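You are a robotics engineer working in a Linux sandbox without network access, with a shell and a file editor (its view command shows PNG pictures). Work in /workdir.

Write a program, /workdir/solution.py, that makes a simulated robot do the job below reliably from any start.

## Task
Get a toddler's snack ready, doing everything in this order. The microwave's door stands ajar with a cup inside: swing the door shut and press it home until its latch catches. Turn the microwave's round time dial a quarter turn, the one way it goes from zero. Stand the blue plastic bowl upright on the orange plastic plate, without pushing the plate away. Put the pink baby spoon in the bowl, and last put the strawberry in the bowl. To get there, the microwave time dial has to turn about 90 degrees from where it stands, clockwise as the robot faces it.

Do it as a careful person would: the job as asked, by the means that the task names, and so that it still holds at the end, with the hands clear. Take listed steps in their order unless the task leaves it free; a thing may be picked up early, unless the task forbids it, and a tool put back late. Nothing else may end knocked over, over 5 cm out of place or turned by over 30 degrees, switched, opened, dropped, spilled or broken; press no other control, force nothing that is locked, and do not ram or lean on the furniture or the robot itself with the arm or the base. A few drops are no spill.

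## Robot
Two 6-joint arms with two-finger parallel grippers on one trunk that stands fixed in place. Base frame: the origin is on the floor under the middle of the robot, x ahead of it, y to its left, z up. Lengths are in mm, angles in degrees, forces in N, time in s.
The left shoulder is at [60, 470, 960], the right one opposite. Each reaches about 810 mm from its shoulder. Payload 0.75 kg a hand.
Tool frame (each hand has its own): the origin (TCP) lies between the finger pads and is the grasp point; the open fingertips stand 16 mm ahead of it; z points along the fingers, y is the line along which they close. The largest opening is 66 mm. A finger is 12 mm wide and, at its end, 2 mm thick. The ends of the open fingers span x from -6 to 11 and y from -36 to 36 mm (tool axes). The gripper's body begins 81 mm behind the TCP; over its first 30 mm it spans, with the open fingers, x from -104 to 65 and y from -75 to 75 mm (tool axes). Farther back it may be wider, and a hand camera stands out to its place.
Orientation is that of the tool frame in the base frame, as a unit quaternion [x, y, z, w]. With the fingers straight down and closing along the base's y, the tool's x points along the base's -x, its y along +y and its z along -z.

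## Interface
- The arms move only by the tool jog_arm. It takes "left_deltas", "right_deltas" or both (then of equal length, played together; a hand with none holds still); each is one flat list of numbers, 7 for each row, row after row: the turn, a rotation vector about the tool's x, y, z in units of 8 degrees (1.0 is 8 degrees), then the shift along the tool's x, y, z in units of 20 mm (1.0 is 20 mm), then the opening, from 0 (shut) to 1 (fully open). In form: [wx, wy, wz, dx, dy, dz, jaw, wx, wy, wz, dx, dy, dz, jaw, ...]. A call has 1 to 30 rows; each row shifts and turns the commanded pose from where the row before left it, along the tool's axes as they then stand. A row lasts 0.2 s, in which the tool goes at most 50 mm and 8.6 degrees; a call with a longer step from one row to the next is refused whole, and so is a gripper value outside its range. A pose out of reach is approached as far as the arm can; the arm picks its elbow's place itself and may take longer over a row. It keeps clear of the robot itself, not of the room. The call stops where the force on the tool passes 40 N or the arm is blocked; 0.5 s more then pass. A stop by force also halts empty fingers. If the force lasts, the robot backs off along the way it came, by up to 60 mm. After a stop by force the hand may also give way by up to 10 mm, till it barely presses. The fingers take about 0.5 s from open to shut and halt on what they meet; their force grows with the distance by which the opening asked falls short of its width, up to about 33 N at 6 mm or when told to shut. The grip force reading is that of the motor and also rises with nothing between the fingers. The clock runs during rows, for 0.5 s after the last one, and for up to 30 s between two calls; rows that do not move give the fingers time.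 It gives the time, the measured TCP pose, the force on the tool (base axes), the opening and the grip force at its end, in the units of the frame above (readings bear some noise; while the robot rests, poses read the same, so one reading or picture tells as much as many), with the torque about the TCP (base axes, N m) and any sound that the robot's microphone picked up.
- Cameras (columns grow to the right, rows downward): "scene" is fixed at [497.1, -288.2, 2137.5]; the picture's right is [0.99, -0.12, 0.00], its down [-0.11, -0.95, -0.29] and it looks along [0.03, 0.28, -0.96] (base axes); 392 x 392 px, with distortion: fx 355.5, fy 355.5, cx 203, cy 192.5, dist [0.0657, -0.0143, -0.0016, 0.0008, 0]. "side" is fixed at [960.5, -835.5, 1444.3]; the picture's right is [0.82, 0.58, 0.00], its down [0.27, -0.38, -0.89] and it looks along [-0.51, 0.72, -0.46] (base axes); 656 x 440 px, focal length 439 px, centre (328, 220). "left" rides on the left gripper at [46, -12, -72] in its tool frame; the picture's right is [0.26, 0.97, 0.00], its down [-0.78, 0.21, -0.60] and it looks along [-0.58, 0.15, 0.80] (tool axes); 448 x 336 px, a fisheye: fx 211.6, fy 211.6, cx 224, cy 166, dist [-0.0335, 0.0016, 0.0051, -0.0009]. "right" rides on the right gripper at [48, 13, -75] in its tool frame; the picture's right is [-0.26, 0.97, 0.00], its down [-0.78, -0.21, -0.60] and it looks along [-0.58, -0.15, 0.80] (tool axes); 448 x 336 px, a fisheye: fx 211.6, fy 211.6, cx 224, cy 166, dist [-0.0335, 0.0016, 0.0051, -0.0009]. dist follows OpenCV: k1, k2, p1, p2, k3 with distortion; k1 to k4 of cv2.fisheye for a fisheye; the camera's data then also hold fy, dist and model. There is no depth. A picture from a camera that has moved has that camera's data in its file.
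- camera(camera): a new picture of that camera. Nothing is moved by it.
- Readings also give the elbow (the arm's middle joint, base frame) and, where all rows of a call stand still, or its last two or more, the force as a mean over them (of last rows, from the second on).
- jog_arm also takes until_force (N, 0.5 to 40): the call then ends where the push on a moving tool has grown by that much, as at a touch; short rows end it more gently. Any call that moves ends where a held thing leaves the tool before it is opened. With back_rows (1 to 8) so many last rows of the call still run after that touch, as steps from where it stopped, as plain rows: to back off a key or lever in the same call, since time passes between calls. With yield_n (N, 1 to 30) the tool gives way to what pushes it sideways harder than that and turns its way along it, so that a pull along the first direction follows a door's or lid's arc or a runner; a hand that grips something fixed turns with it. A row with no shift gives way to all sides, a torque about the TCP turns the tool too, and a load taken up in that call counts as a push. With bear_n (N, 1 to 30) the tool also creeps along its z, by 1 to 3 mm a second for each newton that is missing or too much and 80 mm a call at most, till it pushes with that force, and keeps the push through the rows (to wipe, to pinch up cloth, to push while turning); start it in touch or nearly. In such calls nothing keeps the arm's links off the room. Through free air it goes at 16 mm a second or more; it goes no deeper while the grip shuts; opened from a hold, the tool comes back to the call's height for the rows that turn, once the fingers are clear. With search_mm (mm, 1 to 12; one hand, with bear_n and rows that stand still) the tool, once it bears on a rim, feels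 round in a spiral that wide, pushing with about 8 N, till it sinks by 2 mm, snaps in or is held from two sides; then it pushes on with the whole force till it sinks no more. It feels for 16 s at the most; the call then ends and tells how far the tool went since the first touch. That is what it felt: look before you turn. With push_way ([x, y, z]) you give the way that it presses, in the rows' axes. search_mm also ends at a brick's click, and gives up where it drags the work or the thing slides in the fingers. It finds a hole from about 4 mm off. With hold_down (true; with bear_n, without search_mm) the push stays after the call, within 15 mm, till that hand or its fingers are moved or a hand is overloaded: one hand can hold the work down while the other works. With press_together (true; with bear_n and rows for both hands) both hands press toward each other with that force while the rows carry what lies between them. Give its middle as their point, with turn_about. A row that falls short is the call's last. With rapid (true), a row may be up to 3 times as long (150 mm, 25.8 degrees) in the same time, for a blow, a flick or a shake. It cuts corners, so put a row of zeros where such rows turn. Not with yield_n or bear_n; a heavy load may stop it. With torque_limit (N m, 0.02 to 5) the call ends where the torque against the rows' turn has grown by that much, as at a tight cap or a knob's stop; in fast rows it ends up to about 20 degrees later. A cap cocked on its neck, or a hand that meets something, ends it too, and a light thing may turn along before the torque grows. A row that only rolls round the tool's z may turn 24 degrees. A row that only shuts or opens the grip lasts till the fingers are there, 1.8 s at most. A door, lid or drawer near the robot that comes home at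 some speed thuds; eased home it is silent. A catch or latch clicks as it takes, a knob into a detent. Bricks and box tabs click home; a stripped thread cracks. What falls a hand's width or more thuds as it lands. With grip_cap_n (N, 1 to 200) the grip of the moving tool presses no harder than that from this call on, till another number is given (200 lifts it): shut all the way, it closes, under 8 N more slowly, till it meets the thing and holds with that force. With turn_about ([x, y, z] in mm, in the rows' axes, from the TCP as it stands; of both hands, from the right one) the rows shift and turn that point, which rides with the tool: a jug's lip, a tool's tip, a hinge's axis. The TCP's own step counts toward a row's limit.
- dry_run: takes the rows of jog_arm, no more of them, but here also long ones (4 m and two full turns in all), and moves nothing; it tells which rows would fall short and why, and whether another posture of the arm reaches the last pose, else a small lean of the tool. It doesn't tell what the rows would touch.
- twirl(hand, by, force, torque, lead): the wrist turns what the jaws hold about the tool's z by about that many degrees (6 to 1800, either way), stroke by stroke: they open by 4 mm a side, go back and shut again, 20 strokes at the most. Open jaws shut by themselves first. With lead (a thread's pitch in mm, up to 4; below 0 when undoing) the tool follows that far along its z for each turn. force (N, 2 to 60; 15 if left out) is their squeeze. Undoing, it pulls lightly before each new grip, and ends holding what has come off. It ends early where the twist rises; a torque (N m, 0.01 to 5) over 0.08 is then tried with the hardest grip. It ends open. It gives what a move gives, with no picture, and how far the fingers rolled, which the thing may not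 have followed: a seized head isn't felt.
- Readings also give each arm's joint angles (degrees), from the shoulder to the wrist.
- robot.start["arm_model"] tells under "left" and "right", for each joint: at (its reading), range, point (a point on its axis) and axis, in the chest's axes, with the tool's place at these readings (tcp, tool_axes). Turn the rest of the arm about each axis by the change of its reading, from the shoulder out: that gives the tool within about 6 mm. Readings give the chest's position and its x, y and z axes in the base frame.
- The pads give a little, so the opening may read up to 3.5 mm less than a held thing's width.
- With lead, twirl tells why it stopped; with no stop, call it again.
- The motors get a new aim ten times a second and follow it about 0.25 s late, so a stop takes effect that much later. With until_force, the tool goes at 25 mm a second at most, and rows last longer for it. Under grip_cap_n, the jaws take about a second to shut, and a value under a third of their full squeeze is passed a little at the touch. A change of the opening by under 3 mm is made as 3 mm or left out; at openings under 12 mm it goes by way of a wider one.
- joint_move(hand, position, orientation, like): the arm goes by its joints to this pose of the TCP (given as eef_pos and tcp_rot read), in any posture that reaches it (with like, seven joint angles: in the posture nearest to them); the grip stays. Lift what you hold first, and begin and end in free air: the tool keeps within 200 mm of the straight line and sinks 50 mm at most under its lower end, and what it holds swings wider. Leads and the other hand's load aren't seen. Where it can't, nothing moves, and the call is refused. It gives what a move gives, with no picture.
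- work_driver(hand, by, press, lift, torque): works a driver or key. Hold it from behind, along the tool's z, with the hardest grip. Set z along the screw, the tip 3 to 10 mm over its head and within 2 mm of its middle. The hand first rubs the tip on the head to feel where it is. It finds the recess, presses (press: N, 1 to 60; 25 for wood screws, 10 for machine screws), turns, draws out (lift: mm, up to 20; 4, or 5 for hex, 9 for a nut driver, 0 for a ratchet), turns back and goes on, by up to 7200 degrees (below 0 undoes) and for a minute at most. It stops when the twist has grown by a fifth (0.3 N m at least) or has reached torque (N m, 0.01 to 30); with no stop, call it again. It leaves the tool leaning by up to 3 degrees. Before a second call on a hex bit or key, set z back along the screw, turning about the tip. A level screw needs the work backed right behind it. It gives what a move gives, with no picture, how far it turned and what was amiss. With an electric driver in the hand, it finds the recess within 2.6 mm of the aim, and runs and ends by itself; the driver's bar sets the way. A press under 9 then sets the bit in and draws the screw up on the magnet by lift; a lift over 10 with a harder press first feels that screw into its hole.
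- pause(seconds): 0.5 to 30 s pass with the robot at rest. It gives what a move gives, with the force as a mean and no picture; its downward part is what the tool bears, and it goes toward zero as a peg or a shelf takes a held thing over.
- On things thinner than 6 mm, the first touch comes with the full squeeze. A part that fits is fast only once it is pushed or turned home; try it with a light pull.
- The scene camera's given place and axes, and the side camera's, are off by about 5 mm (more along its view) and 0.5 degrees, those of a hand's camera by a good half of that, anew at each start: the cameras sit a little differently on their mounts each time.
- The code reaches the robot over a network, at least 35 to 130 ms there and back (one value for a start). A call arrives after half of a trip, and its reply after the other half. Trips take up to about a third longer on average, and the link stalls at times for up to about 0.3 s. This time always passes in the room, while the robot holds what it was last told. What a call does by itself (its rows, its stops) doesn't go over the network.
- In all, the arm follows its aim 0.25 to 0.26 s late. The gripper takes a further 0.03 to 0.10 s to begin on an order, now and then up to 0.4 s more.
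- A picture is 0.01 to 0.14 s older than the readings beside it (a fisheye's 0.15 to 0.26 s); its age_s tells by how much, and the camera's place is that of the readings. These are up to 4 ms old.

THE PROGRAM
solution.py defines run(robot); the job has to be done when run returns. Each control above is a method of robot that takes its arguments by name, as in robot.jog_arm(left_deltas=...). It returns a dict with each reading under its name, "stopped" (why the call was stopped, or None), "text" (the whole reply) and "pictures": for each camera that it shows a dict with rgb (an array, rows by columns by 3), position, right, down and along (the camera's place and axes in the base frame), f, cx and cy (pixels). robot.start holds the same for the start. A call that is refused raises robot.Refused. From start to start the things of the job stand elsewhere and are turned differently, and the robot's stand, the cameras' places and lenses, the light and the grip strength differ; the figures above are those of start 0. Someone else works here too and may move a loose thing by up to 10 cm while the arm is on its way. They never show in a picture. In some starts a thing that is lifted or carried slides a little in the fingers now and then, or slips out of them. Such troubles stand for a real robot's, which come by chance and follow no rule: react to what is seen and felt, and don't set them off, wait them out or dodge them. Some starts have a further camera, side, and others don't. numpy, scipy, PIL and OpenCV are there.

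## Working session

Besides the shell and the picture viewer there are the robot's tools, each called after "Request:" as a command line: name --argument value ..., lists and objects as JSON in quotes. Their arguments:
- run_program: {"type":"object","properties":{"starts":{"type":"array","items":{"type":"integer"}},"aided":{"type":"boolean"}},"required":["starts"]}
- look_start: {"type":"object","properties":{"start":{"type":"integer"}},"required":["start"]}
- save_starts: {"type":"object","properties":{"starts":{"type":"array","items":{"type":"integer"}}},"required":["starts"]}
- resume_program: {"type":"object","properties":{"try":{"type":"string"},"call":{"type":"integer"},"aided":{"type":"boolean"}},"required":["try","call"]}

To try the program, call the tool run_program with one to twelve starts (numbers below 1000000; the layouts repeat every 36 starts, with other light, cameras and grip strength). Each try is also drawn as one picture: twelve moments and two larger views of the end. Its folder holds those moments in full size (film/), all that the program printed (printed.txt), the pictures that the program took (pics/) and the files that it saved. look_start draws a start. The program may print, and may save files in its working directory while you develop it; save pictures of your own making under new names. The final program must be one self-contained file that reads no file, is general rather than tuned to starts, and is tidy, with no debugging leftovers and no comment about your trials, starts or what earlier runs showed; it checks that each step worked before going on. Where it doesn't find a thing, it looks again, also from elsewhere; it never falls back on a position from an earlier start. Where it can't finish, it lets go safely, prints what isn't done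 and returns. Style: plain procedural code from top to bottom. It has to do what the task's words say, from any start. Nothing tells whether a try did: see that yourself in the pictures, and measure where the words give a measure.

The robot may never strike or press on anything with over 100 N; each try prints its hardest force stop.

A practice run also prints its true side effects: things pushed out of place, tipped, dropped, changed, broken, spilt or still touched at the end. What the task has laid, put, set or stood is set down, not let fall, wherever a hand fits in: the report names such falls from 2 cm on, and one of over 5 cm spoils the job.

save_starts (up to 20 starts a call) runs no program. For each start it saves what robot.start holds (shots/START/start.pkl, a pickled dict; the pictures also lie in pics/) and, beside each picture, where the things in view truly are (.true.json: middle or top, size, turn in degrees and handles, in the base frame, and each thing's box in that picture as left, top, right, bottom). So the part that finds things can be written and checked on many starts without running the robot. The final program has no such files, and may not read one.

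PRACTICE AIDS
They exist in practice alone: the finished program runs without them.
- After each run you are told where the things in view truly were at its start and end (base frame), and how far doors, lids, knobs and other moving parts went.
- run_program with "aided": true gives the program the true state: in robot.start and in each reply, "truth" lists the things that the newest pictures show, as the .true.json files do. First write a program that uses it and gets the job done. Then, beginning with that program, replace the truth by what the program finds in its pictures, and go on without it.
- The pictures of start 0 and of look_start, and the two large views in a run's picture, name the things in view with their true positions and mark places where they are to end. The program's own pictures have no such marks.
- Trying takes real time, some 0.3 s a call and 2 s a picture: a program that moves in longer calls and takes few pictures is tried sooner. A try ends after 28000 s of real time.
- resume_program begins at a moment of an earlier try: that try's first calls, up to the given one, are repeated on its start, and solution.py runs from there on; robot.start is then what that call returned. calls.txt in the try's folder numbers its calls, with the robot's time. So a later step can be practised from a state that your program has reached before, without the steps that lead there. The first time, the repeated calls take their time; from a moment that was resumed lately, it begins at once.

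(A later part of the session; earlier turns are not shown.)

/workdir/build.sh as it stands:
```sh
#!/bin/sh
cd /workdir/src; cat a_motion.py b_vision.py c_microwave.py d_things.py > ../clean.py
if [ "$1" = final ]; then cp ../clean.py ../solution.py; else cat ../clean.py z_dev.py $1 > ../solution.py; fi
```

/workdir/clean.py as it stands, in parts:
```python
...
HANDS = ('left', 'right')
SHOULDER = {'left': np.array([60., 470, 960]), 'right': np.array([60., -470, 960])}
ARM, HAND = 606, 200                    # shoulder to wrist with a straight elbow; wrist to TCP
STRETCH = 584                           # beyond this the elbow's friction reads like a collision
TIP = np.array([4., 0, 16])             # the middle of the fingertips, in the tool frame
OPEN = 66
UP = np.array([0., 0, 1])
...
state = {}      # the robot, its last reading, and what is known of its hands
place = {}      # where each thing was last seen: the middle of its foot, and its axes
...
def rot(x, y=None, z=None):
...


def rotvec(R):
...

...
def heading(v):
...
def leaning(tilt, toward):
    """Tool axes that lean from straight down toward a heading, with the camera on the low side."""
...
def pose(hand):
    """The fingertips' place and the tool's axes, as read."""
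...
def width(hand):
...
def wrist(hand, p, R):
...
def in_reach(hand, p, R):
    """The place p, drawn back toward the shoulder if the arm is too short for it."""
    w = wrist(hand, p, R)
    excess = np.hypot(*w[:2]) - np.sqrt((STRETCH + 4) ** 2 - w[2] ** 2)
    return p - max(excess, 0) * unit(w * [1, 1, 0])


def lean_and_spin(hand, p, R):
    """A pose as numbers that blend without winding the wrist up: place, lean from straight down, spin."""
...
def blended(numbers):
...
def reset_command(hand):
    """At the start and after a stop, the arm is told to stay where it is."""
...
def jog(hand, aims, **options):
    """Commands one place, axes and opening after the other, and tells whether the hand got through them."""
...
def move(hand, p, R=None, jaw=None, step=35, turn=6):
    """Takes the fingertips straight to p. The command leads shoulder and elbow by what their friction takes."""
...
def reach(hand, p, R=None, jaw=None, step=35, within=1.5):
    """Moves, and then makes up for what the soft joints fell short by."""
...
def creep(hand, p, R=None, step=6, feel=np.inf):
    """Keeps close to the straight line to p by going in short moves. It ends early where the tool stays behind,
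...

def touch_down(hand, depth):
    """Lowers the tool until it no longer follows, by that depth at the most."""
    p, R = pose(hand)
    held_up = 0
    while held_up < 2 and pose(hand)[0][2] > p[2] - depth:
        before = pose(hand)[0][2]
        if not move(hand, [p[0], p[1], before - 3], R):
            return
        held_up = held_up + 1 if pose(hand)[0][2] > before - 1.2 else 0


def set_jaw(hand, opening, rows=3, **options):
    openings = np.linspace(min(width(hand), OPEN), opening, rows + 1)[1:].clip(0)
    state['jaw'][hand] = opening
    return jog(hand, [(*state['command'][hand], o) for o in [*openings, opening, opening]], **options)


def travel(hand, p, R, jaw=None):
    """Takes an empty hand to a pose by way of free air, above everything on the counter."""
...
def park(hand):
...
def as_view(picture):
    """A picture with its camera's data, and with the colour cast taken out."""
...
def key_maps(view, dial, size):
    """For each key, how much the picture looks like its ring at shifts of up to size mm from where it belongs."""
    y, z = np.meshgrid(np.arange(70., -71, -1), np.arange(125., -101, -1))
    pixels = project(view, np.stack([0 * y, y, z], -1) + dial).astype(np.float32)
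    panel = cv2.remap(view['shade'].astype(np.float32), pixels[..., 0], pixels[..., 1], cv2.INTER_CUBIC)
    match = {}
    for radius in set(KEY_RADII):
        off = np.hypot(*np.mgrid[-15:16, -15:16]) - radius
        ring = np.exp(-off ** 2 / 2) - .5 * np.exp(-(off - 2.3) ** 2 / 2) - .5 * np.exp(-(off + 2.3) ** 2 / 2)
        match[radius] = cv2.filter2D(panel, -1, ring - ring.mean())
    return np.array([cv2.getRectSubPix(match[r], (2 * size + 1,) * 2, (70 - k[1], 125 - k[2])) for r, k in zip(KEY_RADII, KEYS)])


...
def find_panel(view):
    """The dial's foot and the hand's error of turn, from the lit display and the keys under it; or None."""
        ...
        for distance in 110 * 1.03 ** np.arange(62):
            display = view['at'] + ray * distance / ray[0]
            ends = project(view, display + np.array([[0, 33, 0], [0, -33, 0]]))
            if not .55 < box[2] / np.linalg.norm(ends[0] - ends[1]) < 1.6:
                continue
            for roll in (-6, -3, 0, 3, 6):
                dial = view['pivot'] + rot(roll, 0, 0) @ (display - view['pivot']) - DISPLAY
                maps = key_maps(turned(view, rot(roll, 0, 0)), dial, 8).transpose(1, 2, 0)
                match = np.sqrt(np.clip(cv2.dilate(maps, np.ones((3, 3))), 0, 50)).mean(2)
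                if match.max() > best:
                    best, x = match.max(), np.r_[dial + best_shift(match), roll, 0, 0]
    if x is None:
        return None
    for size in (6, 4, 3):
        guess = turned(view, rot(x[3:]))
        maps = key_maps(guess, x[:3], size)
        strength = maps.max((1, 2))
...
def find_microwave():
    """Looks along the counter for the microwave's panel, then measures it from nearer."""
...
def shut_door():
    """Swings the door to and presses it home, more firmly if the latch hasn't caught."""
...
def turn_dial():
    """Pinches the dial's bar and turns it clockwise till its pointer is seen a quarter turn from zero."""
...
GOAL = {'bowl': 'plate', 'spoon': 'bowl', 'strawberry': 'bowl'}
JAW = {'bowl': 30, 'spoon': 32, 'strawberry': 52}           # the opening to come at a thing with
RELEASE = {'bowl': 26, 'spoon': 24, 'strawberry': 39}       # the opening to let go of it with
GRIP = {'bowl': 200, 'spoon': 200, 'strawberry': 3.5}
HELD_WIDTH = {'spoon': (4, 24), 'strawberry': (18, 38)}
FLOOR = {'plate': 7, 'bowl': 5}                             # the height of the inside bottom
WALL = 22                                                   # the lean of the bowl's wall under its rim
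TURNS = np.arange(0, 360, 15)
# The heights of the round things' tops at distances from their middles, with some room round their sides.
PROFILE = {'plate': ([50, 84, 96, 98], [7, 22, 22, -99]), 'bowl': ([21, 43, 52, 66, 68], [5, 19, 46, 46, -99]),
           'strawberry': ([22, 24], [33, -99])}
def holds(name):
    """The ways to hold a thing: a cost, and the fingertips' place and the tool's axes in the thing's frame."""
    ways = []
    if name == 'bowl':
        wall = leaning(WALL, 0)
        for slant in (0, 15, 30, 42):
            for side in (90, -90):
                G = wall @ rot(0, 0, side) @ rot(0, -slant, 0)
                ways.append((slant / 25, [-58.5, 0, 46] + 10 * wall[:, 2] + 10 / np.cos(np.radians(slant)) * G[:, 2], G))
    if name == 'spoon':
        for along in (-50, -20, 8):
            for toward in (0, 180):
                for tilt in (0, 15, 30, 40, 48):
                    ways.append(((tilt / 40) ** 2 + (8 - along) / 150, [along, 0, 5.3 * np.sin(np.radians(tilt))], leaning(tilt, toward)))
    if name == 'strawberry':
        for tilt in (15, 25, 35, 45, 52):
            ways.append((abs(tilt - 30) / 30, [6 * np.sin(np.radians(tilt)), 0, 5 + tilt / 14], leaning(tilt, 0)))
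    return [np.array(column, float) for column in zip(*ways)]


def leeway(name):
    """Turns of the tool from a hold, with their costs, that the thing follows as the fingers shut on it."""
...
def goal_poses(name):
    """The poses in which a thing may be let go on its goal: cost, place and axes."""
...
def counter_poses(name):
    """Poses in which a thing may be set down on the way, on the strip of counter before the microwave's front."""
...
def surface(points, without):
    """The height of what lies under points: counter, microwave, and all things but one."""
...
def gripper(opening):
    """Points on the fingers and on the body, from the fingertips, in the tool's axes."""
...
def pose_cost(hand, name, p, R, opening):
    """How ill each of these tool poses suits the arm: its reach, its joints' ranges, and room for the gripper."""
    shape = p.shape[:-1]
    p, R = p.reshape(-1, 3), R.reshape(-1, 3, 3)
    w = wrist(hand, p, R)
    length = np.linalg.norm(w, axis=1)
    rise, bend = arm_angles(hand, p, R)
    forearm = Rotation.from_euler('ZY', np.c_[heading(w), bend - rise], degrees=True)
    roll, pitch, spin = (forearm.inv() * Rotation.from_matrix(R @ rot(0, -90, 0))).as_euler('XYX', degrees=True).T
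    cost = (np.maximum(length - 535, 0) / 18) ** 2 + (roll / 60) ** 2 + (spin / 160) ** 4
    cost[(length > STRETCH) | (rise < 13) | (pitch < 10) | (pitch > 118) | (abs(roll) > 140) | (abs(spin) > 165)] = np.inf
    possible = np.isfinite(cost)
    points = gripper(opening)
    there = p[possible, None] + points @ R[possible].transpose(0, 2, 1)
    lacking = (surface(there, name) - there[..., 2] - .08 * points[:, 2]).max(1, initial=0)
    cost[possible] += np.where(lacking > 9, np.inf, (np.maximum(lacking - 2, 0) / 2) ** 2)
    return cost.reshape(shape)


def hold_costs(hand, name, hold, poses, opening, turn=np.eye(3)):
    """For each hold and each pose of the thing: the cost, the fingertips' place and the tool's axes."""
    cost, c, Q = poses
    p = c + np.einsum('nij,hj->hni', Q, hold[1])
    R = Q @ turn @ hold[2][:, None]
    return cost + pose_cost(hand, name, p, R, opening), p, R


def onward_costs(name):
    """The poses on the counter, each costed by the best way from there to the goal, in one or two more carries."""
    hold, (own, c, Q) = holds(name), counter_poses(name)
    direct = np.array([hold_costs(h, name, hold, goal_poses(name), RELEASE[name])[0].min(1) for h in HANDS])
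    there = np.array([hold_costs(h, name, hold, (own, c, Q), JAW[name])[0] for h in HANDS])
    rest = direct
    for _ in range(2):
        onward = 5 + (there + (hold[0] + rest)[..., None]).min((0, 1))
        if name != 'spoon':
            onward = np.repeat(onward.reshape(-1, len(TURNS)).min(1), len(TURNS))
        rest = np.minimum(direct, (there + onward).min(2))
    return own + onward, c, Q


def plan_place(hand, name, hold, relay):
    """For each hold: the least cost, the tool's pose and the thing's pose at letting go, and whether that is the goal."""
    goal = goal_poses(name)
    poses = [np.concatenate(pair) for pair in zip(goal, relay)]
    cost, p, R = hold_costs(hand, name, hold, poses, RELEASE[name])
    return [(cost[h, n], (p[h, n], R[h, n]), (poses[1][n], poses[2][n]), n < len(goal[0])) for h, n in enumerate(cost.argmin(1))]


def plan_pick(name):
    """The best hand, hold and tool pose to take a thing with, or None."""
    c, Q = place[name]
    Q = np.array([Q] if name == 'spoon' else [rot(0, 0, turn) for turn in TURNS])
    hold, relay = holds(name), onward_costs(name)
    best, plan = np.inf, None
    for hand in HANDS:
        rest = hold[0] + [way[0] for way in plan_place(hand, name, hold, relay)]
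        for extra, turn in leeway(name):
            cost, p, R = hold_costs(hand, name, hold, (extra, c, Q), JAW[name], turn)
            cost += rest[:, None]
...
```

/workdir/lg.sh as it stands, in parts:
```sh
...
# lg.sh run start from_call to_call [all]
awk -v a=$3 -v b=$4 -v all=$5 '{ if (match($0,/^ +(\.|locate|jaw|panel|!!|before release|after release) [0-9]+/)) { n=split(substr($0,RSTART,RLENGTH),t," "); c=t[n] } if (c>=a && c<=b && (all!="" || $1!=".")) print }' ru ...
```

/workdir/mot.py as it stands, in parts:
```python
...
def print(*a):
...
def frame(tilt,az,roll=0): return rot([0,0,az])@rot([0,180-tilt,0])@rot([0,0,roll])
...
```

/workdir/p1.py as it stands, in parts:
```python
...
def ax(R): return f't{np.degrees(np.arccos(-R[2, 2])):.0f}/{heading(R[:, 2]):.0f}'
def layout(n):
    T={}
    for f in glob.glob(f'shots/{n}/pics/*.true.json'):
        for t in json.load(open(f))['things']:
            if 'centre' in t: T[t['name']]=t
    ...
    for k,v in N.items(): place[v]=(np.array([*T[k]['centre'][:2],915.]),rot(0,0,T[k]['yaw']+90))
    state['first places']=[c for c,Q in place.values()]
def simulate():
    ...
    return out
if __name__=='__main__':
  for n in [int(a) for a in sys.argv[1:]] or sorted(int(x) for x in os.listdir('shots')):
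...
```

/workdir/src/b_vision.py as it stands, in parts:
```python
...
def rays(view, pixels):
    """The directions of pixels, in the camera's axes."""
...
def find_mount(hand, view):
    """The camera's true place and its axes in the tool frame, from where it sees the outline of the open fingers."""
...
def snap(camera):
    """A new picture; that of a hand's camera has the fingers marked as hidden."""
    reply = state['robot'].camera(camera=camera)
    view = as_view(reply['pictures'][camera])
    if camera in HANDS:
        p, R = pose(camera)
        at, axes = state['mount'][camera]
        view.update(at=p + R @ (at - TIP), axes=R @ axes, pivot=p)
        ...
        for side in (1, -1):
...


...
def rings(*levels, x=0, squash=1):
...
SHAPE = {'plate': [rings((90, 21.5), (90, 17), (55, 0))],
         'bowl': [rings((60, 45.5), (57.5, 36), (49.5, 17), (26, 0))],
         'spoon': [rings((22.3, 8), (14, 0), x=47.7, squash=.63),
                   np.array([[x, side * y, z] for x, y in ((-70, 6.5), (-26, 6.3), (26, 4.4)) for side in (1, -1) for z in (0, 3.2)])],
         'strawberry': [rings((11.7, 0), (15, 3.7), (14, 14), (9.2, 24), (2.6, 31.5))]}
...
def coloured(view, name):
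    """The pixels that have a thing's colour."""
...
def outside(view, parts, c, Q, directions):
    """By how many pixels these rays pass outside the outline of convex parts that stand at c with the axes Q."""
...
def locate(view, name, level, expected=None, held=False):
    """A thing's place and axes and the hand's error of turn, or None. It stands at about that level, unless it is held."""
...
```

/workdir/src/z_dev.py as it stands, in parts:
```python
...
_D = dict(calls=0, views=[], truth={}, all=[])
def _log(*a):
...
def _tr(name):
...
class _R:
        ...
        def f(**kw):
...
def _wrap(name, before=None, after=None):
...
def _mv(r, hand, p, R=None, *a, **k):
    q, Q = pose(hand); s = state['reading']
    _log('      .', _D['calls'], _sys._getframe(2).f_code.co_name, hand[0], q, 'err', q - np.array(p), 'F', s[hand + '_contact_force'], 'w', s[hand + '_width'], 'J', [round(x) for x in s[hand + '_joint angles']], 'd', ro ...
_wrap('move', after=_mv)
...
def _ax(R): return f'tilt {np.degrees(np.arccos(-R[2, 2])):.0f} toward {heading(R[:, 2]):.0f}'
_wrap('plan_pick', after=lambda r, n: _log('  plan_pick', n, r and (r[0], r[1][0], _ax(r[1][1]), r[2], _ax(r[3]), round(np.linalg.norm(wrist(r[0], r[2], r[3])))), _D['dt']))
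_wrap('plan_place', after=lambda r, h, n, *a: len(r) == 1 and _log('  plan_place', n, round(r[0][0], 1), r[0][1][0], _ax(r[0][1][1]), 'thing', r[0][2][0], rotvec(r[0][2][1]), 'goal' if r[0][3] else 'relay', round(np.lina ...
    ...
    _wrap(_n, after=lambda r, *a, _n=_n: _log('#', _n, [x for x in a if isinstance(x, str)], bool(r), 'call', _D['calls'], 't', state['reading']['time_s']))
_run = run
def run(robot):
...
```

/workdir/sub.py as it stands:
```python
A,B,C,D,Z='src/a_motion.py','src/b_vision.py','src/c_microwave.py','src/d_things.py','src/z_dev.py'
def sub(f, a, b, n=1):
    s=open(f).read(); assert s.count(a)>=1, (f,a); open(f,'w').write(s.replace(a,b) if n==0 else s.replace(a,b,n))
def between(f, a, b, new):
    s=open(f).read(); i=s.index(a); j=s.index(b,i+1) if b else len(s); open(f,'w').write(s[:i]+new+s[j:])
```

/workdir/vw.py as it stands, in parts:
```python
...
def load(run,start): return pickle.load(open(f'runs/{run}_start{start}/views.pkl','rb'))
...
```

```bash
cd /workdir; python - <<'E'
from sub import *
sub(B,"pixels[..., 1], cv2.INTER_CUBIC)","pixels[..., 1], cv2.INTER_CUBIC,\n                      borderMode=cv2.BORDER_REPLICATE)")
sub(B,"np.ones((3, 3))), 0, 50)).mean(2)","np.ones((3, 3))), 0, 15)).mean(2)")
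E
./build.sh; cat > t20.py <<'E'
import json,glob,numpy as np,cv2,re,sys,os
from multiprocessing import Pool
from clean import *
np.set_printoptions(suppress=True,linewidth=200)
def one(f):
    j=json.load(open(f[:-3]+'json')); j['rgb']=cv2.imread(f)[...,::-1]
    v=as_view(j); r=find_panel(v); return f[5:].replace('/pics',''),v['at'].round(),r and (r[0].round(),rotvec(r[1]).round(1))
F=[]
for d in sorted(glob.glob('runs/*')):
    if os.path.exists(d+'/log.txt'):
        calls=[int(x) for x in re.findall(r'panel (\d+)',open(d+'/log.txt').read())]
        if sys.argv[1:] and d[5:8] not in sys.argv[1:]: continue
        F+=[f for f in [f'{d}/pics/{c:03d}_left.png' for c in calls] if os.path.exists(f)]
R=Pool(2).map(one,F)
print(len(R),'none:',sum(r[2] is None for r in R))
for r in R:
    if r[2] is None or 'start1/' in r[0]: print(*r)
E
python t20.py
```

```text
20 none: 0
009_start1/012_left.png [ 266.   64. 1071.] (array([ 756.,  145., 1030.]), array([-1.5,  0. ,  0.1]))
009_start1/014_left.png [ 266.  210. 1170.] (array([ 759.,  141., 1037.]), array([-1.3, -0.6, -0.2]))
```

```bash
cd /workdir; grep panel runs/009_start1/log.txt | head -3; ls runs/009_start26/pics | head -24 | tr '\n' ' '; grep panel runs/009_start26/log.txt | cut -c1-20|tr '\n' ' '; python t19.py | grep runs/
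```

```text
   panel 4 None 0.0
   panel 6 None 0.0
   panel 8 None 0.0
000_left.json 000_left.png 000_right.json 000_right.png 000_scene.json 000_scene.png 000_side.json 000_side.png 002_left.json 002_left.png 005_left.json 005_left.png 025_left.json 025_left.png 027_left.json 027_left.png 055_left.json 055_left.png 059_scene.json 059_scene.png 060_scene.json 060_scene.png 061_scene.json 061_scene.png    panel 2 (array([     panel 4 (array([     panel 20 (array([    panel 22 (array([    panel 44 (array([ runs/009_start1/pics/005_left.png (array([ 754.,  142., 1026.]), array([-1.3,  0.8,  0. ]))
runs/009_start1/pics/007_left.png (array([ 756.,  146., 1031.]), array([-1.3,  0. ,  0.3]))
runs/009_start1/pics/009_left.png (array([ 758.,  151., 1038.]), array([-1.2, -0.7,  1.2]))
runs/009_start1/pics/012_left.png (array([ 756.,  145., 1030.]), array([-1.5,  0. ,  0.1]))
runs/009_start1/pics/014_left.png (array([ 759.,  141., 1037.]), array([-1.3, -0.6, -0.2]))
runs/009_start1/pics/016_left.png None
```

```bash
cd /workdir; python - <<'E'
s=open('t20.py').read()
s=s.replace("F+=[f for f in [f'{d}/pics/{c:03d}_left.png' for c in calls] if os.path.exists(f)]","F+=sorted(glob.glob(d+'/pics/*_left.png'))[1:1+len(calls)]")
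open('t20.py','w').write(s)
E
python t20.py
```

```text
61 none: 4
006_start0/019_left.png [ 649.  392. 1117.] None
006_start15/018_left.png [ 597.  204. 1111.] None
006_start3/020_left.png [ 600.  345. 1104.] None
009_start1/005_left.png [ 265.  139. 1116.] (array([ 754.,  142., 1026.]), array([-1.3,  0.8,  0. ]))
009_start1/007_left.png [ 264.  288. 1123.] (array([ 756.,  146., 1031.]), array([-1.3,  0. ,  0.3]))
009_start1/009_left.png [ 268.  -14. 1122.] (array([ 758.,  151., 1038.]), array([-1.2, -0.7,  1.2]))
009_start1/012_left.png [ 266.   64. 1071.] (array([ 756.,  145., 1030.]), array([-1.5,  0. ,  0.1]))
009_start1/014_left.png [ 266.  210. 1170.] (array([ 759.,  141., 1037.]), array([-1.3, -0.6, -0.2]))
009_start1/016_left.png [ 265.  -75. 1092.] None
```

```bash
cd /workdir; cat > e3.py <<'E'
from sub import *
sub(D,"HELD_WIDTH = {'spoon': (4, 24), 'strawberry': (18, 38)}","HELD_WIDTH = {'bowl': (.8, 14), 'spoon': (3, 24), 'strawberry': (18, 38)}")
sub(D,"TURNS = np.arange(0, 360, 15)\n","TURNS = np.arange(0, 360, 15)\nDEAD_END = 1000                                             # the cost of a spot from which there is no way on\n")
sub(D,"""    cost = (np.maximum(length - 535, 0) / 18) ** 2 + (roll / 60) ** 2 + (spin / 160) ** 4
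    cost[(length > STRETCH) |""","""    cost = (np.maximum(length - 535, 0) / 18) ** 2 + (np.maximum(length - 572, 0) / 2) ** 2 + (roll / 60) ** 2 + (spin / 160) ** 4
    cost[(length > STRETCH + 12) |""")
sub(A,"STRETCH = 584 ","STRETCH = 586 ")
sub(A,"np.sqrt((STRETCH + 4) ** 2 - w[2] ** 2)","np.sqrt(STRETCH ** 2 - w[2] ** 2)")
between(D,"def hold_costs(",None,'''def hold_costs(hand, name, hold, poses, opening, turn=np.eye(3)):
    """For each hold and each pose of the thing: the cost, the fingertips' place and the tool's axes."""
    cost, c, Q = poses
    p = c + np.einsum('nij,hj->hni', Q, hold[0])
    R = Q @ turn @ hold[1][:, None]
    return cost + pose_cost(hand, name, p, R, opening), p, R


def end_poses(name):
    """The poses in which a carry may end, and how many of them are on the goal.

    Those on the counter come last, each with the cost of the best way on from there in one or two more carries."""
    (effort, *hold), goal, (own, c, Q) = holds(name), goal_poses(name), counter_poses(name)
    direct = np.array([hold_costs(hand, name, hold, goal, RELEASE[name])[0].min(1) for hand in HANDS])
    there = np.array([hold_costs(hand, name, hold, (own, c, Q), JAW[name])[0] for hand in HANDS])
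    rest = direct
    for _ in range(2):
        onward = 5 + (there + (effort + rest)[..., None]).min((0, 1))
        if name != 'spoon':
            onward = np.repeat(onward.reshape(-1, len(TURNS)).min(1), len(TURNS))
        rest = np.minimum(direct, (there + onward).min(2))
    return [np.concatenate(pair) for pair in zip(goal, (own + np.minimum(onward, DEAD_END), c, Q))], len(goal[0])


def habit(hand, R):
    """Costs that favour the axes which the tool has now, and shun those with which this hand has failed."""
    def near(axes, degrees):
        return (R * axes).sum((-2, -1)) > 1 + 2 * np.cos(np.radians(degrees))

    return sum(2 * near(axes, 20) for tried, axes in state['failed'] if tried == hand) - 1.5 * near(pose(hand)[1], 10)


def plan_pick(name):
    """The best hand, hold and tool pose to take a thing with, or None."""
    c, Q = place[name]
    Q = np.array([Q] if name == 'spoon' else [rot(0, 0, turn) for turn in TURNS])
    (effort, *hold), ends = holds(name), end_poses(name)[0]
    best, plan = DEAD_END, None
    for hand in HANDS:
        rest = effort + hold_costs(hand, name, hold, ends, RELEASE[name])[0].min(1)
        for extra, turn in leeway(name):
            cost, p, R = hold_costs(hand, name, hold, (extra, c, Q), JAW[name], turn)
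            cost += rest[:, None] + habit(hand, R)
            h, n = np.unravel_index(cost.argmin(), cost.shape)
            if cost[h, n] < best:
                best, plan = cost[h, n], (hand, (hold[0][h], hold[1][h]), (p[h, n], R[h, n]))
    return plan


def plan_put(hand, name, hold):
    """The best tool pose to let go of a held thing in, the thing's pose then, and whether that is its goal; or None."""
    ends, goals = end_poses(name)
    cost, p, R = [column[0] for column in hold_costs(hand, name, (hold[0][None], hold[1][None]), ends, RELEASE[name])]
    n = np.argmin(cost + habit(hand, R))
    return ((p[n], R[n]), (ends[1][n], ends[2][n]), n < goals) if np.isfinite(cost[n]) else None


def agreement(before, after):
    """How well two tool poses agree, from 0 to 3."""
    gap = np.linalg.norm(after[0] - before[0]) + np.linalg.norm(rotvec(after[1] @ before[1].T))
    return sum(gap < limit for limit in (55, 28, 13))


# ---------------------------------------------------------------- finding the things

def off_centre():
    return np.hypot(*(place['bowl'][0] - place['plate'][0])[:2])


def level_of(name):
    on_plate = name == 'bowl' and 'bowl' in place and 'plate' in place and off_centre() < 60
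    return state['counter'] + FLOOR['plate'] * on_plate


def note(name, c, Q):
    """Notes a thing's place; a spoon that lies in the bowl goes with it."""
    if name == 'bowl' and 'spoon' in place and place['spoon'][1][2, 0] < -.3:
        place['spoon'] = place['spoon'][0] + c - place['bowl'][0], place['spoon'][1]
    place[name] = c, Q


def measure(view, name):
    """Notes where a picture shows a thing, and tells whether it does.

    Where a hand sees it only a little off, the error lies in the arm's readings, so all places are shifted alike."""
    found = locate(view, name, level_of(name), place.get(name))
    if not found:
        return False
    if view['fisheye'] and name in place:
        shift = found[0] - [*place[name][0][:2], level_of(name)]
        shift *= (abs(shift[2]) < 22) * np.where(UP, 1, np.hypot(*shift[:2]) < 35)
        place.update({other: (c + shift, Q) for other, (c, Q) in place.items()})
        state['counter'] += shift[2]
        state['shift'] += shift
    note(name, *found[:2])
    return True


def search(names):
    """Looks for things with the fixed cameras, then over the counter with each hand. Gives those that aren't found."""
    lookouts = [('right', 5), ('right', 35), ('left', -30), ('left', -50), ('right', -20)]
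    for camera, toward in [(camera, None) for camera in state['fixed cameras']] + lookouts:
        for hand in HANDS:
            park(hand)
        if not names:
            break
        if camera in HANDS:
            travel(camera, SHOULDER[camera] + rot(0, 0, toward) @ [410, 0, 170], leaning(20, toward), OPEN)
        view = snap(camera)
        names = [name for name in names if not measure(view, name)]
    return names


def area_in_bowl(view, name):
    """How many square millimetres of a thing show within the bowl's rim."""
    c = place['bowl'][0]
    pixels = np.argwhere(coloured(view, name))[:, ::-1]
    if len(pixels) == 0:
        return 0
    count = (outside(view, [rings((56, 45.5))], c, np.eye(3), rays(view, pixels)) < 0).sum()
    return count * (np.linalg.norm(c - view['at']) / view['K'][0, 0]) ** 2


def count_served(so_far):
    """How many of bowl, spoon and strawberry are seen on their goals. What was there before needs less proof."""
    if off_centre() > (36 if so_far else 26):
        return 0
    views = [snap(camera) for camera in state['fixed cameras']]
    for served, name, area in ((1, 'spoon', 400), (2, 'strawberry', 200)):
        if max(area_in_bowl(view, name) for view in views) < (area / 3 if so_far > served else area):
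            return served
    return 3


# ---------------------------------------------------------------- picking and placing

def is_held(hand, name):
    return HELD_WIDTH[name][0] < width(hand) < HELD_WIDTH[name][1]


def seen_hold(view, hand, name, hold):
    """The hold as the hand's picture shows it, since things settle and slide in the fingers."""
    p, R = pose(hand)
    Q = R @ hold[1].T
    found = name != 'strawberry' and locate(view, name, p[2], (p - Q @ hold[0], Q), held=True)
    if not found:
        return hold
    c, Q, E = found
    tips, axes = Q.T @ (p - c), Q.T @ E @ R
    if name == 'spoon':
        return (tips, axes) if abs(tips[0]) < 75 and np.hypot(*tips[1:]) < 14 else hold
    square = rot(0, 0, heading(hold[0]) - heading(tips))
    return (square @ tips, square @ axes) if 42 < np.hypot(*tips[:2]) < 66 and 15 < tips[2] < 50 else hold


def let_go(hand, name):
    """Opens the fingers slowly and draws them back along their length."""
    set_jaw(hand, RELEASE[name], rows=4)
    p, R = pose(hand)
    creep(hand, p - 24 * R[:, 2] + 6 * UP)
    move(hand, p - 50 * R[:, 2] + 25 * UP, R, step=15)


def approach(name):
    """Brings open fingers near a thing in three stages, looking and planning anew at each. Gives the last plan, or None."""
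    stage, plan = 0, plan_pick(name)
    for _ in range(12):
        if not plan or stage == 3:
            return plan
        hand, hold, (p, R) = plan
        if stage == 0:
            park(HANDS[hand == 'left'])
            travel(hand, p - 75 * R[:, 2] + 50 * UP, R, OPEN)
        else:
            back, above = (52, 24) if stage == 1 else (38, 8)
            reach(hand, p - back * R[:, 2] + above * UP, R, step=15, within=3)
        if not measure(snap(hand), name) and stage < 2:
            state['failed'].append((hand, R))
            return None
        plan = plan_pick(name)
        stage = min(stage + 1, agreement((p, R), plan[2])) if plan and plan[0] == hand else 0
    return None


def pick(name):
    """Grips a thing and lifts it a little. Gives the hand and its hold, or None."""
    plan = approach(name)
    if not plan:
        return None
    hand, hold, (p, R) = plan
    reach(hand, p - 30 * R[:, 2] + 3 * UP, R, JAW[name], step=10)
    creep(hand, p + 5 * UP * (name == 'spoon'), R)
    if name == 'spoon':
        touch_down(hand, 25)
    set_jaw(hand, 0, grip_cap_n=GRIP[name])
    if is_held(hand, name):
        reach(hand, pose(hand)[0] + 25 * UP, step=8, within=8)
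    if is_held(hand, name):
        return hand, hold
    state['failed'].append((hand, R))
    let_go(hand, name)
    return None


def carry(hand, name, hold, p, R):
    """Takes a held thing to a pose, or above it, as low as what lies on the way allows. Tells whether it is still held."""
    points = np.vstack([(np.vstack(SHAPE[name]) - hold[0]) @ hold[1], gripper(width(hand))])
    path = [blended(blend) for blend in np.linspace(lean_and_spin(hand, *pose(hand)), lean_and_spin(hand, p, R), 13)]
    there = np.array([q + points @ Q.T for q, Q in path])
    lift = np.clip((surface(there, name) + 20 - there[..., 2]).max(1), 0, 90)
    far = agreement(pose(hand), (p, R)) == 0
    for i in (0, 3, 6, 9, 12) if far else (0, 12):
        by = lift[max(i - 3, 0):i + 4].max() if far else lift.max()
        if (i or by > 5) and not move(hand, path[i][0] + by * UP, path[i][1], step=20, turn=5):
            break
    else:
        reach(hand, p + lift[-1] * UP, R, step=12, within=4)
    return is_held(hand, name)


def put(hand, name, hold):
    """Carries a held thing to its goal, or to a spot from which that can be reached, and sets it down there."""
    stage, plan = 0, plan_put(hand, name, hold)
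    if not plan:
        touch_down(hand, 50)
        let_go(hand, name)
        return
    for _ in range(6):
        (p, R), thing, on_goal = plan
        back = on_goal * {'bowl': (40, 25), 'spoon': (60, 40), 'strawberry': (65, 45)}[name][stage]
        if not carry(hand, name, hold, p - back * R[:, 2] + back / 3 * UP, R):
            return
        view = snap(hand)
        hold = seen_hold(view, hand, name, hold)
        if on_goal and not measure(view, GOAL[name]):
            carry(hand, name, hold, p - 120 * R[:, 2], R)
            any(measure(snap(camera), GOAL[name]) for camera in [hand] + state['fixed cameras'])
        plan = plan_put(hand, name, hold) or plan
        stage = min(stage + 2 - on_goal, agreement((p, R), plan[0]))
        if stage >= 2:
            break

    (p, R), (c, Q), on_goal = plan
    if not carry(hand, name, hold, p + 12 * UP, R):
        return
    by_touch = name == 'bowl' or not on_goal
    creep(hand, p + 4 * UP * by_touch, R)
    if by_touch:
        touch_down(hand, 20)
    let_go(hand, name)
    T = rot(0, 0, heading(Q[:, 0]))
    if name == 'spoon' and on_goal:
        note(name, place['bowl'][0] + T @ [-30, 0, 33], T @ rot(0, 28, 0))
    else:
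        note(name, c, T)


def serve():
    """Takes bowl, spoon and strawberry to their goals in turn, checking all after each carry. Gives how many are there."""
    names, served = list(GOAL), 0
    for carries_left in range(15, -1, -1):
        if search(['plate', 'bowl']):
            break
        before, served = served, count_served(served)
        if served == 3 or not carries_left:
            break
        if served != before:
            state['failed'] = []
        if names[served] in search(names[max(served, 1):]):
            break
        held = pick(names[served])
        if held:
            put(held[0], names[served], held[1])
    return served


# ---------------------------------------------------------------- the job

STEPS = ('shut the microwave door', 'turn the time dial', 'stand the bowl on the plate', 'put the spoon in the bowl',
         'put the strawberry in the bowl')


def run(robot):
    place.clear()
    state.update(robot=robot, reading=robot.start, clicked=False, counter=0, shift=np.zeros(3), failed=[],
                 mount={}, jaw={}, bias={}, command={})
    state['fixed cameras'] = [camera for camera in ('scene', 'side') if camera in robot.start['pictures']]
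    for hand in HANDS:
        reset_command(hand)
        state['jaw'][hand] = OPEN
        state['mount'][hand] = find_mount(hand, as_view(robot.start['pictures'][hand]))
    park('right')

    if not (find_microwave() and shut_door()):
        done = 0
    elif not turn_dial():
        done = 1
    else:
        done = 2 + serve()

    for hand in HANDS:
        park(hand)
    print('Not done: ' + '; '.join(STEPS[done:]) + '.' if STEPS[done:] else 'The snack is ready.')
''')
sub(D,'''    """The ways to hold a thing: a cost, and the fingertips' place and the tool's axes in the thing's frame."""''',
 '''    """The ways to hold a thing: their costs, and the fingertips' place and the tool's axes in the thing's frame."""''')
sub(B,"""    if camera in HANDS:
        p, R = pose(camera)
""","""    if camera not in HANDS:
        view['at'] += state['shift']
    else:
        p, R = pose(camera)
""")
between(A,"def touch_down(","def set_jaw(",'''def touch_down(hand, depth):
    """Lowers the tool until it no longer follows, by that depth at the most, and then eases off."""
    p, R = pose(hand)
    held_up = 0
    while held_up < 2 and pose(hand)[0][2] > p[2] - depth:
        before = pose(hand)[0][2]
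        if not move(hand, [p[0], p[1], before - 3], R):
            return
        held_up = held_up + 1 if pose(hand)[0][2] > before - 1.2 else 0
    p, R = state['command'][hand]
    jog(hand, [(p + 3 * held_up * UP, R, state['jaw'][hand])])


''')
between(Z,"_wrap('plan_pick'","_run = run",'''_wrap('plan_pick', after=lambda r, n: _log('  plan_pick', n, r and (r[0], r[1][0], _ax(r[1][1]), r[2][0], _ax(r[2][1]), round(np.linalg.norm(wrist(r[0], *r[2])))), _D['dt']))
_wrap('plan_put', after=lambda r, h, n, hold: _log('  plan_put', n, r and (r[0][0], _ax(r[0][1]), 'thing', r[1][0] - place[GOAL[n]][0] * r[2], rotvec(r[1][1] @ rot(0, 0, -heading(r[1][1][:, 0]))), 'goal' if r[2] else 'relay', round(np.linalg.norm(wrist(h, *r[0]))))))
_wrap('seen_hold', after=lambda r, v, h, n, hold: n != 'strawberry' and _log('   hold', n, width(h), r[0], rotvec(r[1] @ hold[1].T), 'same' * (r is hold)))
_wrap('let_go', before=lambda h, n: _log('   before release', _D['calls'], _tr(n), _tr(GOAL[n])), after=lambda r, h, n: _log('   after release', _D['calls'], _tr(n), _tr(GOAL[n])))
_wrap('area_in_bowl', after=lambda r, v, n: _log('   area', n, round(r)))
_wrap('count_served', after=lambda r, n: _log('# served', r, 'off', round(off_centre()), 'shift', state['shift'], 'counter', round(state['counter']), 'call', _D['calls'], 't', state['reading']['time_s']))
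for _n in ('shut_door', 'turn_dial', 'pick'):
    _wrap(_n, after=lambda r, *a, _n=_n: _log('#', _n, [x for x in a if isinstance(x, str)], bool(r), 'call', _D['calls'], 't', state['reading']['time_s']))
''')
sub(Z,"'d', round(np.linalg.norm(wrist(hand, q, Q))))","'d', round(np.linalg.norm(wrist(hand, q, Q))), 'b', state['bias'][hand])")
E
python e3.py && ./build.sh
python - <<'E'
s=open('/workdir/p1.py').read()
i=s.index("    state['first places']"); j=s.index("if __name__")
s=s[:i]+'''    state.update(failed=[],reading={h+k:v for h in HANDS for k,v in (('_tcp_rot',[0,1,0,0]),('_eef_pos',SHOULDER[h]+[215,0,200]))})
def simulate():
    out=''
    for name in('bowl','spoon','strawberry'):
        out+=' | '
        for k in range(4):
            pl=plan_pick(name)
            if not pl: out+='NONE'; break
            hand,hold,(p,R)=pl
            w=plan_put(hand,name,hold)
            out+=f"{hand[0]} x{hold[0][0]:.0f} {ax(hold[1])} {ax(R)} d{np.linalg.norm(wrist(hand,p,R)):.0f}>{ax(w[0][1])} d{np.linalg.norm(wrist(hand,*w[0])):.0f} "+('' if w[2] else f'RELAY{w[1][0][:2]} ')
            out+=f' z{w[1][0][2]-place["bowl"][0][2]:.0f}' if name=='strawberry' and w[2] else ''
            c,Q=w[1]; T=rot(0,0,heading(Q[:,0]))
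            if name=='spoon' and w[2]: note(name,place['bowl'][0]+T@[-30,0,33],T@rot(0,28,0))
            else: note(name,c,T)
            if w[2]: break
    return out
'''+s[j:]
open('/workdir/p1.py','w').write(s)
E
python p1.py 0 1 3 6 29 26
```

```text
0  | r x-51 t46/67 t49/32 d547>t46/37 d505 RELAY[560. -60.] l x-51 t46/-67 t53/-57 d544>t46/-37 d538  | r x8 t30/180 t30/-26 d533>t30/105 d550 RELAY[ 560. -400.] r x-50 t48/0 t48/-75 d533>t48/-15 d562 RELAY[560. -60.] l x-50 t48/0 t48/-27 d554>t30/-30 d545  | l x5 t52/0 t52/-15 d433>t52/-45 d549  z23 6.6
1  | r x-51 t46/67 t46/22 d536>t46/37 d537  | r x-50 t48/0 t48/88 d548>t30/30 d542  | l x5 t52/0 t52/-30 d477>t64/-45 d566  z31 3.0
3  | r x-51 t46/67 t46/37 d426>t46/52 d546  | r x-50 t48/0 t48/52 d533>t36/45 d532  | l x4 t45/0 t45/-30 d432>t45/-45 d548  z23 3.5
6  | r x-51 t22/0 t22/30 d529>t22/45 d537  | r x8 t30/180 t30/-54 d478>t54/30 d501  | l x4 t45/0 t45/-30 d432>t45/-45 d519 RELAY[510.   0.] r x3 t35/0 t35/45 d552>t35/30 d525  z19 4.5
29  | r x-51 t46/-67 t46/23 d539>t53/33 d576  | r x-20 t48/180 t48/56 d576>t48/105 d550 RELAY[ 560. -400.] r x-50 t48/0 t48/-75 d533>t42/45 d575  | l x3 t35/0 t35/-30 d486>t47/-30 d548  z23 4.6
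26  | r x-51 t22/0 t22/30 d542>t29/60 d535  | r x8 t30/180 t30/-96 d485>t54/45 d526  | l x4 t45/0 t45/-30 d432>t45/-45 d541  z23 3.5
```

Request:
run_program --starts '[0,1,6,24,26,29]' --aided true

```text
start 0: the program ran to its end; ended at 1033 s after 773 calls; force stops 7, the hardest at 40 N; side effects: none; picture: runs/010_start0/film.png
truly, at the start (base frame, mm): microwave door middle [667.0, 506.0, 1067.0], turned to 30.0 degrees (shut 0.0, open 88.0); microwave time dial middle [748.0, 250.0, 1033.0], turned to 0.0 degrees (shut 0.0, open 240.0); plastic bowl middle [732.0, -220.0, 938.0], turned 7.0 degrees; plastic plate middle [623.0, 79.0, 926.0], turned -69.0 degrees; baby spoon middle [662.0, -410.0, 919.0], turned 64.0 degrees; plastic bowl top [732.0, -220.0, 920.0], turned 7.0 degrees; strawberry middle [590.0, 230.0, 931.0], turned -90.0 degrees; corner cupboard middle door middle [547.0, 929.0, 1112.0], turned to 0.0 degrees (shut 0.0, open 100.0)
truly, at the end (base frame, mm): microwave door middle [767.0, 484.0, 1067.0], turned to 0.0 degrees (shut 0.0, open 88.0); microwave time dial middle [748.0, 250.0, 1033.0], turned to 88.6 degrees (shut 0.0, open 240.0); plastic bowl middle [615.0, 70.0, 944.0], turned 0.0 degrees; plastic plate middle [619.0, 71.0, 926.0], turned -80.0 degrees; baby spoon middle [594.0, 46.0, 958.0], turned -52.0 degrees; plastic bowl top [615.0, 70.0, 926.0], turned 0.0 degrees; strawberry middle [595.0, 83.0, 944.0], turned -102.0 degrees
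truly, parts that move: microwave door turns from 0 (shut) to 88 (open) degrees: 30 at the start, 0 to 30 on the way, 0 at the end; microwave time dial turns from 0 (shut) to 240 (open) degrees: 0 at the start, 0 to 88.6 on the way, 88.6 at the end; corner cupboard middle door turns from 0 (shut) to 100 (open) degrees: 0 at the start, 0 to 0 on the way, 0 at the end; microwave 6 minute key slides from 0 (shut) to 2 (open) mm: -0 at the start, -0 to -0 on the way, -0 at the end; microwave 2 minute key slides from 0 (shut) to 2 (open) mm: -0 at the start, -0 to -0 on the way, -0 at the end; microwave start key slides from 0 (shut) to 2 (open) mm: -0 at the start, -0 to -0 on the way, -0 at the end; microwave stop key slides from 0 (shut) to 2 (open) mm: -0 at the start, -0 to -0 on the way, -0 at the end; microwave 1 minute key slides from 0 (shut) to 2 (open) mm: -0 at the start, -0 to -0 on the way, -0 at the end
The snack is ready.

start 1: the program ran to its end; ended at 333 s after 242 calls; force stops 12, the hardest at 40 N; side effects: strawberry was let fall 2 cm into its place; picture: runs/010_start1/film.png
truly, at the start (base frame, mm): microwave door middle [668.0, 406.0, 1067.0], turned to 30.0 degrees (shut 0.0, open 88.0); microwave time dial middle [748.0, 149.0, 1033.0], turned to 0.0 degrees (shut 0.0, open 240.0); plastic bowl middle [711.0, -254.0, 938.0], turned 0.0 degrees; plastic plate middle [606.0, -62.0, 926.0], turned -2.0 degrees; baby spoon middle [590.0, -328.0, 919.0], turned 10.0 degrees; plastic bowl top [711.0, -254.0, 920.0], turned 0.0 degrees; strawberry middle [590.0, 130.0, 931.0], turned -90.0 degrees; corner cupboard middle door middle [547.0, 829.0, 1112.0], turned to 0.0 degrees (shut 0.0, open 100.0)
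truly, at the end (base frame, mm): microwave door middle [767.0, 384.0, 1067.0], turned to 0.0 degrees (shut 0.0, open 88.0); microwave time dial middle [748.0, 149.0, 1033.0], turned to 90.1 degrees (shut 0.0, open 240.0); plastic bowl middle [602.0, -54.0, 944.0], turned 15.0 degrees; plastic plate middle [607.0, -62.0, 926.0], turned -2.0 degrees; baby spoon middle [575.0, -67.0, 958.0], turned -65.0 degrees; plastic bowl top [602.0, -54.0, 926.0], turned 15.0 degrees; strawberry middle [581.0, -36.0, 942.0], turned -145.0 degrees; corner cupboard middle door middle [547.0, 829.0, 1112.0], turned to 0.0 degrees (shut 0.0, open 100.0)
truly, parts that move: microwave door turns from 0 (shut) to 88 (open) degrees: 30 at the start, 0 to 30 on the way, 0 at the end; microwave time dial turns from 0 (shut) to 240 (open) degrees: 0 at the start, 0 to 90.1 on the way, 90.1 at the end; corner cupboard middle door turns from 0 (shut) to 100 (open) degrees: 0 at the start, 0 to 0 on the way, 0 at the end; microwave 2 minute key slides from 0 (shut) to 2 (open) mm: -0 at the start, -0 to -0 on the way, -0 at the end; microwave 3 minute key slides from 0 (shut) to 2 (open) mm: -0 at the start, -0 to -0 on the way, -0 at the end; microwave 1 minute key slides from 0 (shut) to 2 (open) mm: -0 at the start, -0 to -0 on the way, -0 at the end; microwave 5 minute key slides from 0 (shut) to 2 (open) mm: -0 at the start, -0 to -0 on the way, -0 at the end; microwave 6 minute key slides from 0 (shut) to 2 (open) mm: -0 at the start, -0 to -0 on the way, -0 at the end
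The snack is ready.

start 6: the program ran to its end; ended at 320 s after 240 calls; force stops 0; side effects: none; picture: runs/010_start6/film.png
truly, at the start (base frame, mm): microwave door middle [617.0, 456.0, 1067.0], turned to 30.0 degrees (shut 0.0, open 88.0); microwave time dial middle [698.0, 200.0, 1033.0], turned to 0.0 degrees (shut 0.0, open 240.0); plastic bowl middle [661.0, -313.0, 938.0], turned 82.0 degrees; plastic plate middle [583.0, -118.0, 926.0], turned -104.0 degrees; baby spoon middle [527.0, -347.0, 919.0], turned 36.0 degrees; plastic bowl top [661.0, -313.0, 920.0], turned 82.0 degrees; strawberry middle [540.0, 180.0, 931.0], turned -90.0 degrees; corner cupboard middle door middle [497.0, 879.0, 1112.0], turned to 0.0 degrees (shut 0.0, open 100.0)
truly, at the end (base frame, mm): microwave door middle [717.0, 434.0, 1067.0], turned to 0.0 degrees (shut 0.0, open 88.0); microwave time dial middle [698.0, 200.0, 1033.0], turned to 89.6 degrees (shut 0.0, open 240.0); plastic bowl middle [571.0, -118.0, 944.0], turned 86.0 degrees; plastic plate middle [583.0, -118.0, 926.0], turned -104.0 degrees; baby spoon middle [598.0, -101.0, 959.0], turned 117.0 degrees; plastic bowl top [571.0, -118.0, 926.0], turned 86.0 degrees; strawberry middle [541.0, -128.0, 947.0], turned -72.0 degrees
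truly, parts that move: microwave door turns from 0 (shut) to 88 (open) degrees: 30 at the start, 0 to 30 on the way, 0 at the end; microwave time dial turns from 0 (shut) to 240 (open) degrees: 0 at the start, 0 to 89.6 on the way, 89.6 at the end; corner cupboard middle door turns from 0 (shut) to 100 (open) degrees: 0 at the start, 0 to 0 on the way, 0 at the end; microwave start key slides from 0 (shut) to 2 (open) mm: -0 at the start, -0 to -0 on the way, -0 at the end; microwave stop key slides from 0 (shut) to 2 (open) mm: -0 at the start, -0 to -0 on the way, -0 at the end; microwave 3 minute key slides from 0 (shut) to 2 (open) mm: -0 at the start, -0 to -0 on the way, -0 at the end; microwave 2 minute key slides from 0 (shut) to 2 (open) mm: -0 at the start, -0 to -0 on the way, -0 at the end; microwave 6 minute key slides from 0 (shut) to 2 (open) mm: -0 at the start, -0 to -0 on the way, -0 at the end
The snack is ready.

start 24: the program ran to its end; ended at 252 s after 193 calls; force stops 0; side effects: none; picture: runs/010_start24/film.png
truly, at the start (base frame, mm): microwave door middle [617.0, 456.0, 1067.0], turned to 30.0 degrees (shut 0.0, open 88.0); microwave time dial middle [698.0, 200.0, 1033.0], turned to 0.0 degrees (shut 0.0, open 240.0); plastic bowl middle [556.0, -267.0, 938.0], turned 85.0 degrees; plastic plate middle [574.0, 31.0, 926.0], turned 89.0 degrees; baby spoon middle [582.0, -412.0, 919.0], turned -67.0 degrees; plastic bowl top [556.0, -267.0, 920.0], turned 85.0 degrees; strawberry middle [540.0, 180.0, 931.0], turned -90.0 degrees; corner cupboard middle door middle [497.0, 879.0, 1112.0], turned to 0.0 degrees (shut 0.0, open 100.0)
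truly, at the end (base frame, mm): microwave door middle [717.0, 434.0, 1067.0], turned to 0.0 degrees (shut 0.0, open 88.0); microwave time dial middle [698.0, 200.0, 1033.0], turned to 90.0 degrees (shut 0.0, open 240.0); plastic bowl middle [576.0, 20.0, 944.0], turned 86.0 degrees; plastic plate middle [575.0, 30.0, 926.0], turned 88.0 degrees; baby spoon middle [553.0, 0.0, 958.0], turned -56.0 degrees; plastic bowl top [576.0, 20.0, 926.0], turned 86.0 degrees; strawberry middle [560.0, 45.0, 943.0], turned -134.0 degrees
truly, parts that move: microwave door turns from 0 (shut) to 88 (open) degrees: 30 at the start, 0 to 30 on the way, 0 at the end; microwave time dial turns from 0 (shut) to 240 (open) degrees: 0 at the start, 0 to 90 on the way, 90 at the end; corner cupboard middle door turns from 0 (shut) to 100 (open) degrees: 0 at the start, 0 to 0 on the way, 0 at the end; microwave stop key slides from 0 (shut) to 2 (open) mm: -0 at the start, -0 to -0 on the way, -0 at the end; microwave 3 minute key slides from 0 (shut) to 2 (open) mm: -0 at the start, -0 to -0 on the way, -0 at the end; microwave 6 minute key slides from 0 (shut) to 2 (open) mm: -0 at the start, -0 to -0 on the way, -0 at the end; microwave 2 minute key slides from 0 (shut) to 2 (open) mm: -0 at the start, -0 to -0 on the way, -0 at the end; microwave 5 minute key slides from 0 (shut) to 2 (open) mm: -0 at the start, -0 to -0 on the way, -0 at the end
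The snack is ready.

start 26: the program ran to its end; ended at 297 s after 210 calls; force stops 0; side effects: strawberry was let fall 2 cm into its place; picture: runs/010_start26/film.png
truly, at the start (base frame, mm): microwave door middle [617.0, 456.0, 1067.0], turned to 30.0 degrees (shut 0.0, open 88.0); microwave time dial middle [698.0, 200.0, 1033.0], turned to 0.0 degrees (shut 0.0, open 240.0); plastic bowl middle [651.0, -223.0, 938.0], turned 14.0 degrees; plastic plate middle [524.0, -6.0, 926.0], turned -180.0 degrees; baby spoon middle [476.0, -406.0, 919.0], turned -6.0 degrees; plastic bowl top [651.0, -223.0, 920.0], turned 14.0 degrees; strawberry middle [540.0, 180.0, 931.0], turned -90.0 degrees; corner cupboard middle door middle [497.0, 879.0, 1112.0], turned to 0.0 degrees (shut 0.0, open 100.0)
truly, at the end (base frame, mm): microwave door middle [717.0, 434.0, 1067.0], turned to 0.0 degrees (shut 0.0, open 88.0); microwave time dial middle [698.0, 200.0, 1033.0], turned to 89.4 degrees (shut 0.0, open 240.0); plastic bowl middle [523.0, -5.0, 944.0], turned 18.0 degrees; plastic plate middle [524.0, -6.0, 926.0], turned -180.0 degrees; baby spoon middle [544.0, 16.0, 958.0], turned 137.0 degrees; plastic bowl top [523.0, -5.0, 926.0], turned 18.0 degrees; strawberry middle [496.0, 6.0, 943.0], turned -114.0 degrees
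truly, parts that move: microwave door turns from 0 (shut) to 88 (open) degrees: 30 at the start, 0 to 30 on the way, 0 at the end; microwave time dial turns from 0 (shut) to 240 (open) degrees: 0 at the start, 0 to 89.4 on the way, 89.4 at the end; corner cupboard middle door turns from 0 (shut) to 100 (open) degrees: 0 at the start, 0 to 0 on the way, 0 at the end; microwave 3 minute key slides from 0 (shut) to 2 (open) mm: -0 at the start, -0 to -0 on the way, -0 at the end; microwave 6 minute key slides from 0 (shut) to 2 (open) mm: -0 at the start, -0 to -0 on the way, -0 at the end; microwave 2 minute key slides from 0 (shut) to 2 (open) mm: -0 at the start, -0 to -0 on the way, -0 at the end; microwave 5 minute key slides from 0 (shut) to 2 (open) mm: -0 at the start, -0 to -0 on the way, -0 at the end; microwave 1 minute key slides from 0 (shut) to 2 (open) mm: -0 at the start, -0 to -0 on the way, -0 at the end
The snack is ready.

start 29: the program ran to its end; ended at 647 s after 475 calls; force stops 3, the hardest at 40 N; side effects: none; picture: runs/010_start29/film.png
truly, at the start (base frame, mm): microwave door middle [667.0, 506.0, 1067.0], turned to 30.0 degrees (shut 0.0, open 88.0); microwave time dial middle [748.0, 250.0, 1033.0], turned to 0.0 degrees (shut 0.0, open 240.0); plastic bowl middle [653.0, -112.0, 938.0], turned -2.0 degrees; plastic plate middle [607.0, 80.0, 926.0], turned -65.0 degrees; baby spoon middle [715.0, -348.0, 919.0], turned -178.0 degrees; plastic bowl top [653.0, -112.0, 920.0], turned -2.0 degrees; strawberry middle [590.0, 230.0, 931.0], turned -90.0 degrees; corner cupboard middle door middle [547.0, 929.0, 1112.0], turned to 0.0 degrees (shut 0.0, open 100.0)
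truly, at the end (base frame, mm): microwave door middle [767.0, 484.0, 1067.0], turned to 0.0 degrees (shut 0.0, open 88.0); microwave time dial middle [748.0, 250.0, 1033.0], turned to 88.9 degrees (shut 0.0, open 240.0); plastic bowl middle [602.0, 84.0, 944.0], turned 51.0 degrees; plastic plate middle [607.0, 80.0, 926.0], turned -66.0 degrees; baby spoon middle [573.0, 90.0, 958.0], turned -98.0 degrees; plastic bowl top [602.0, 84.0, 926.0], turned 51.0 degrees; strawberry middle [628.0, 93.0, 944.0], turned -52.0 degrees
truly, parts that move: microwave door turns from 0 (shut) to 88 (open) degrees: 30 at the start, 0 to 30 on the way, 0 at the end; microwave time dial turns from 0 (shut) to 240 (open) degrees: 0 at the start, 0 to 88.9 on the way, 88.9 at the end; corner cupboard middle door turns from 0 (shut) to 100 (open) degrees: 0 at the start, 0 to 0 on the way, 0 at the end; microwave 3 minute key slides from 0 (shut) to 2 (open) mm: -0 at the start, -0 to -0 on the way, -0 at the end; microwave 6 minute key slides from 0 (shut) to 2 (open) mm: -0 at the start, -0 to -0 on the way, -0 at the end; microwave 5 minute key slides from 0 (shut) to 2 (open) mm: -0 at the start, -0 to -0 on the way, -0 at the end; microwave 1 minute key slides from 0 (shut) to 2 (open) mm: -0 at the start, -0 to -0 on the way, -0 at the end; microwave 4 minute key slides from 0 (shut) to 2 (open) mm: -0 at the start, -0 to -0 on the way, -0 at the end
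The snack is ready.
```

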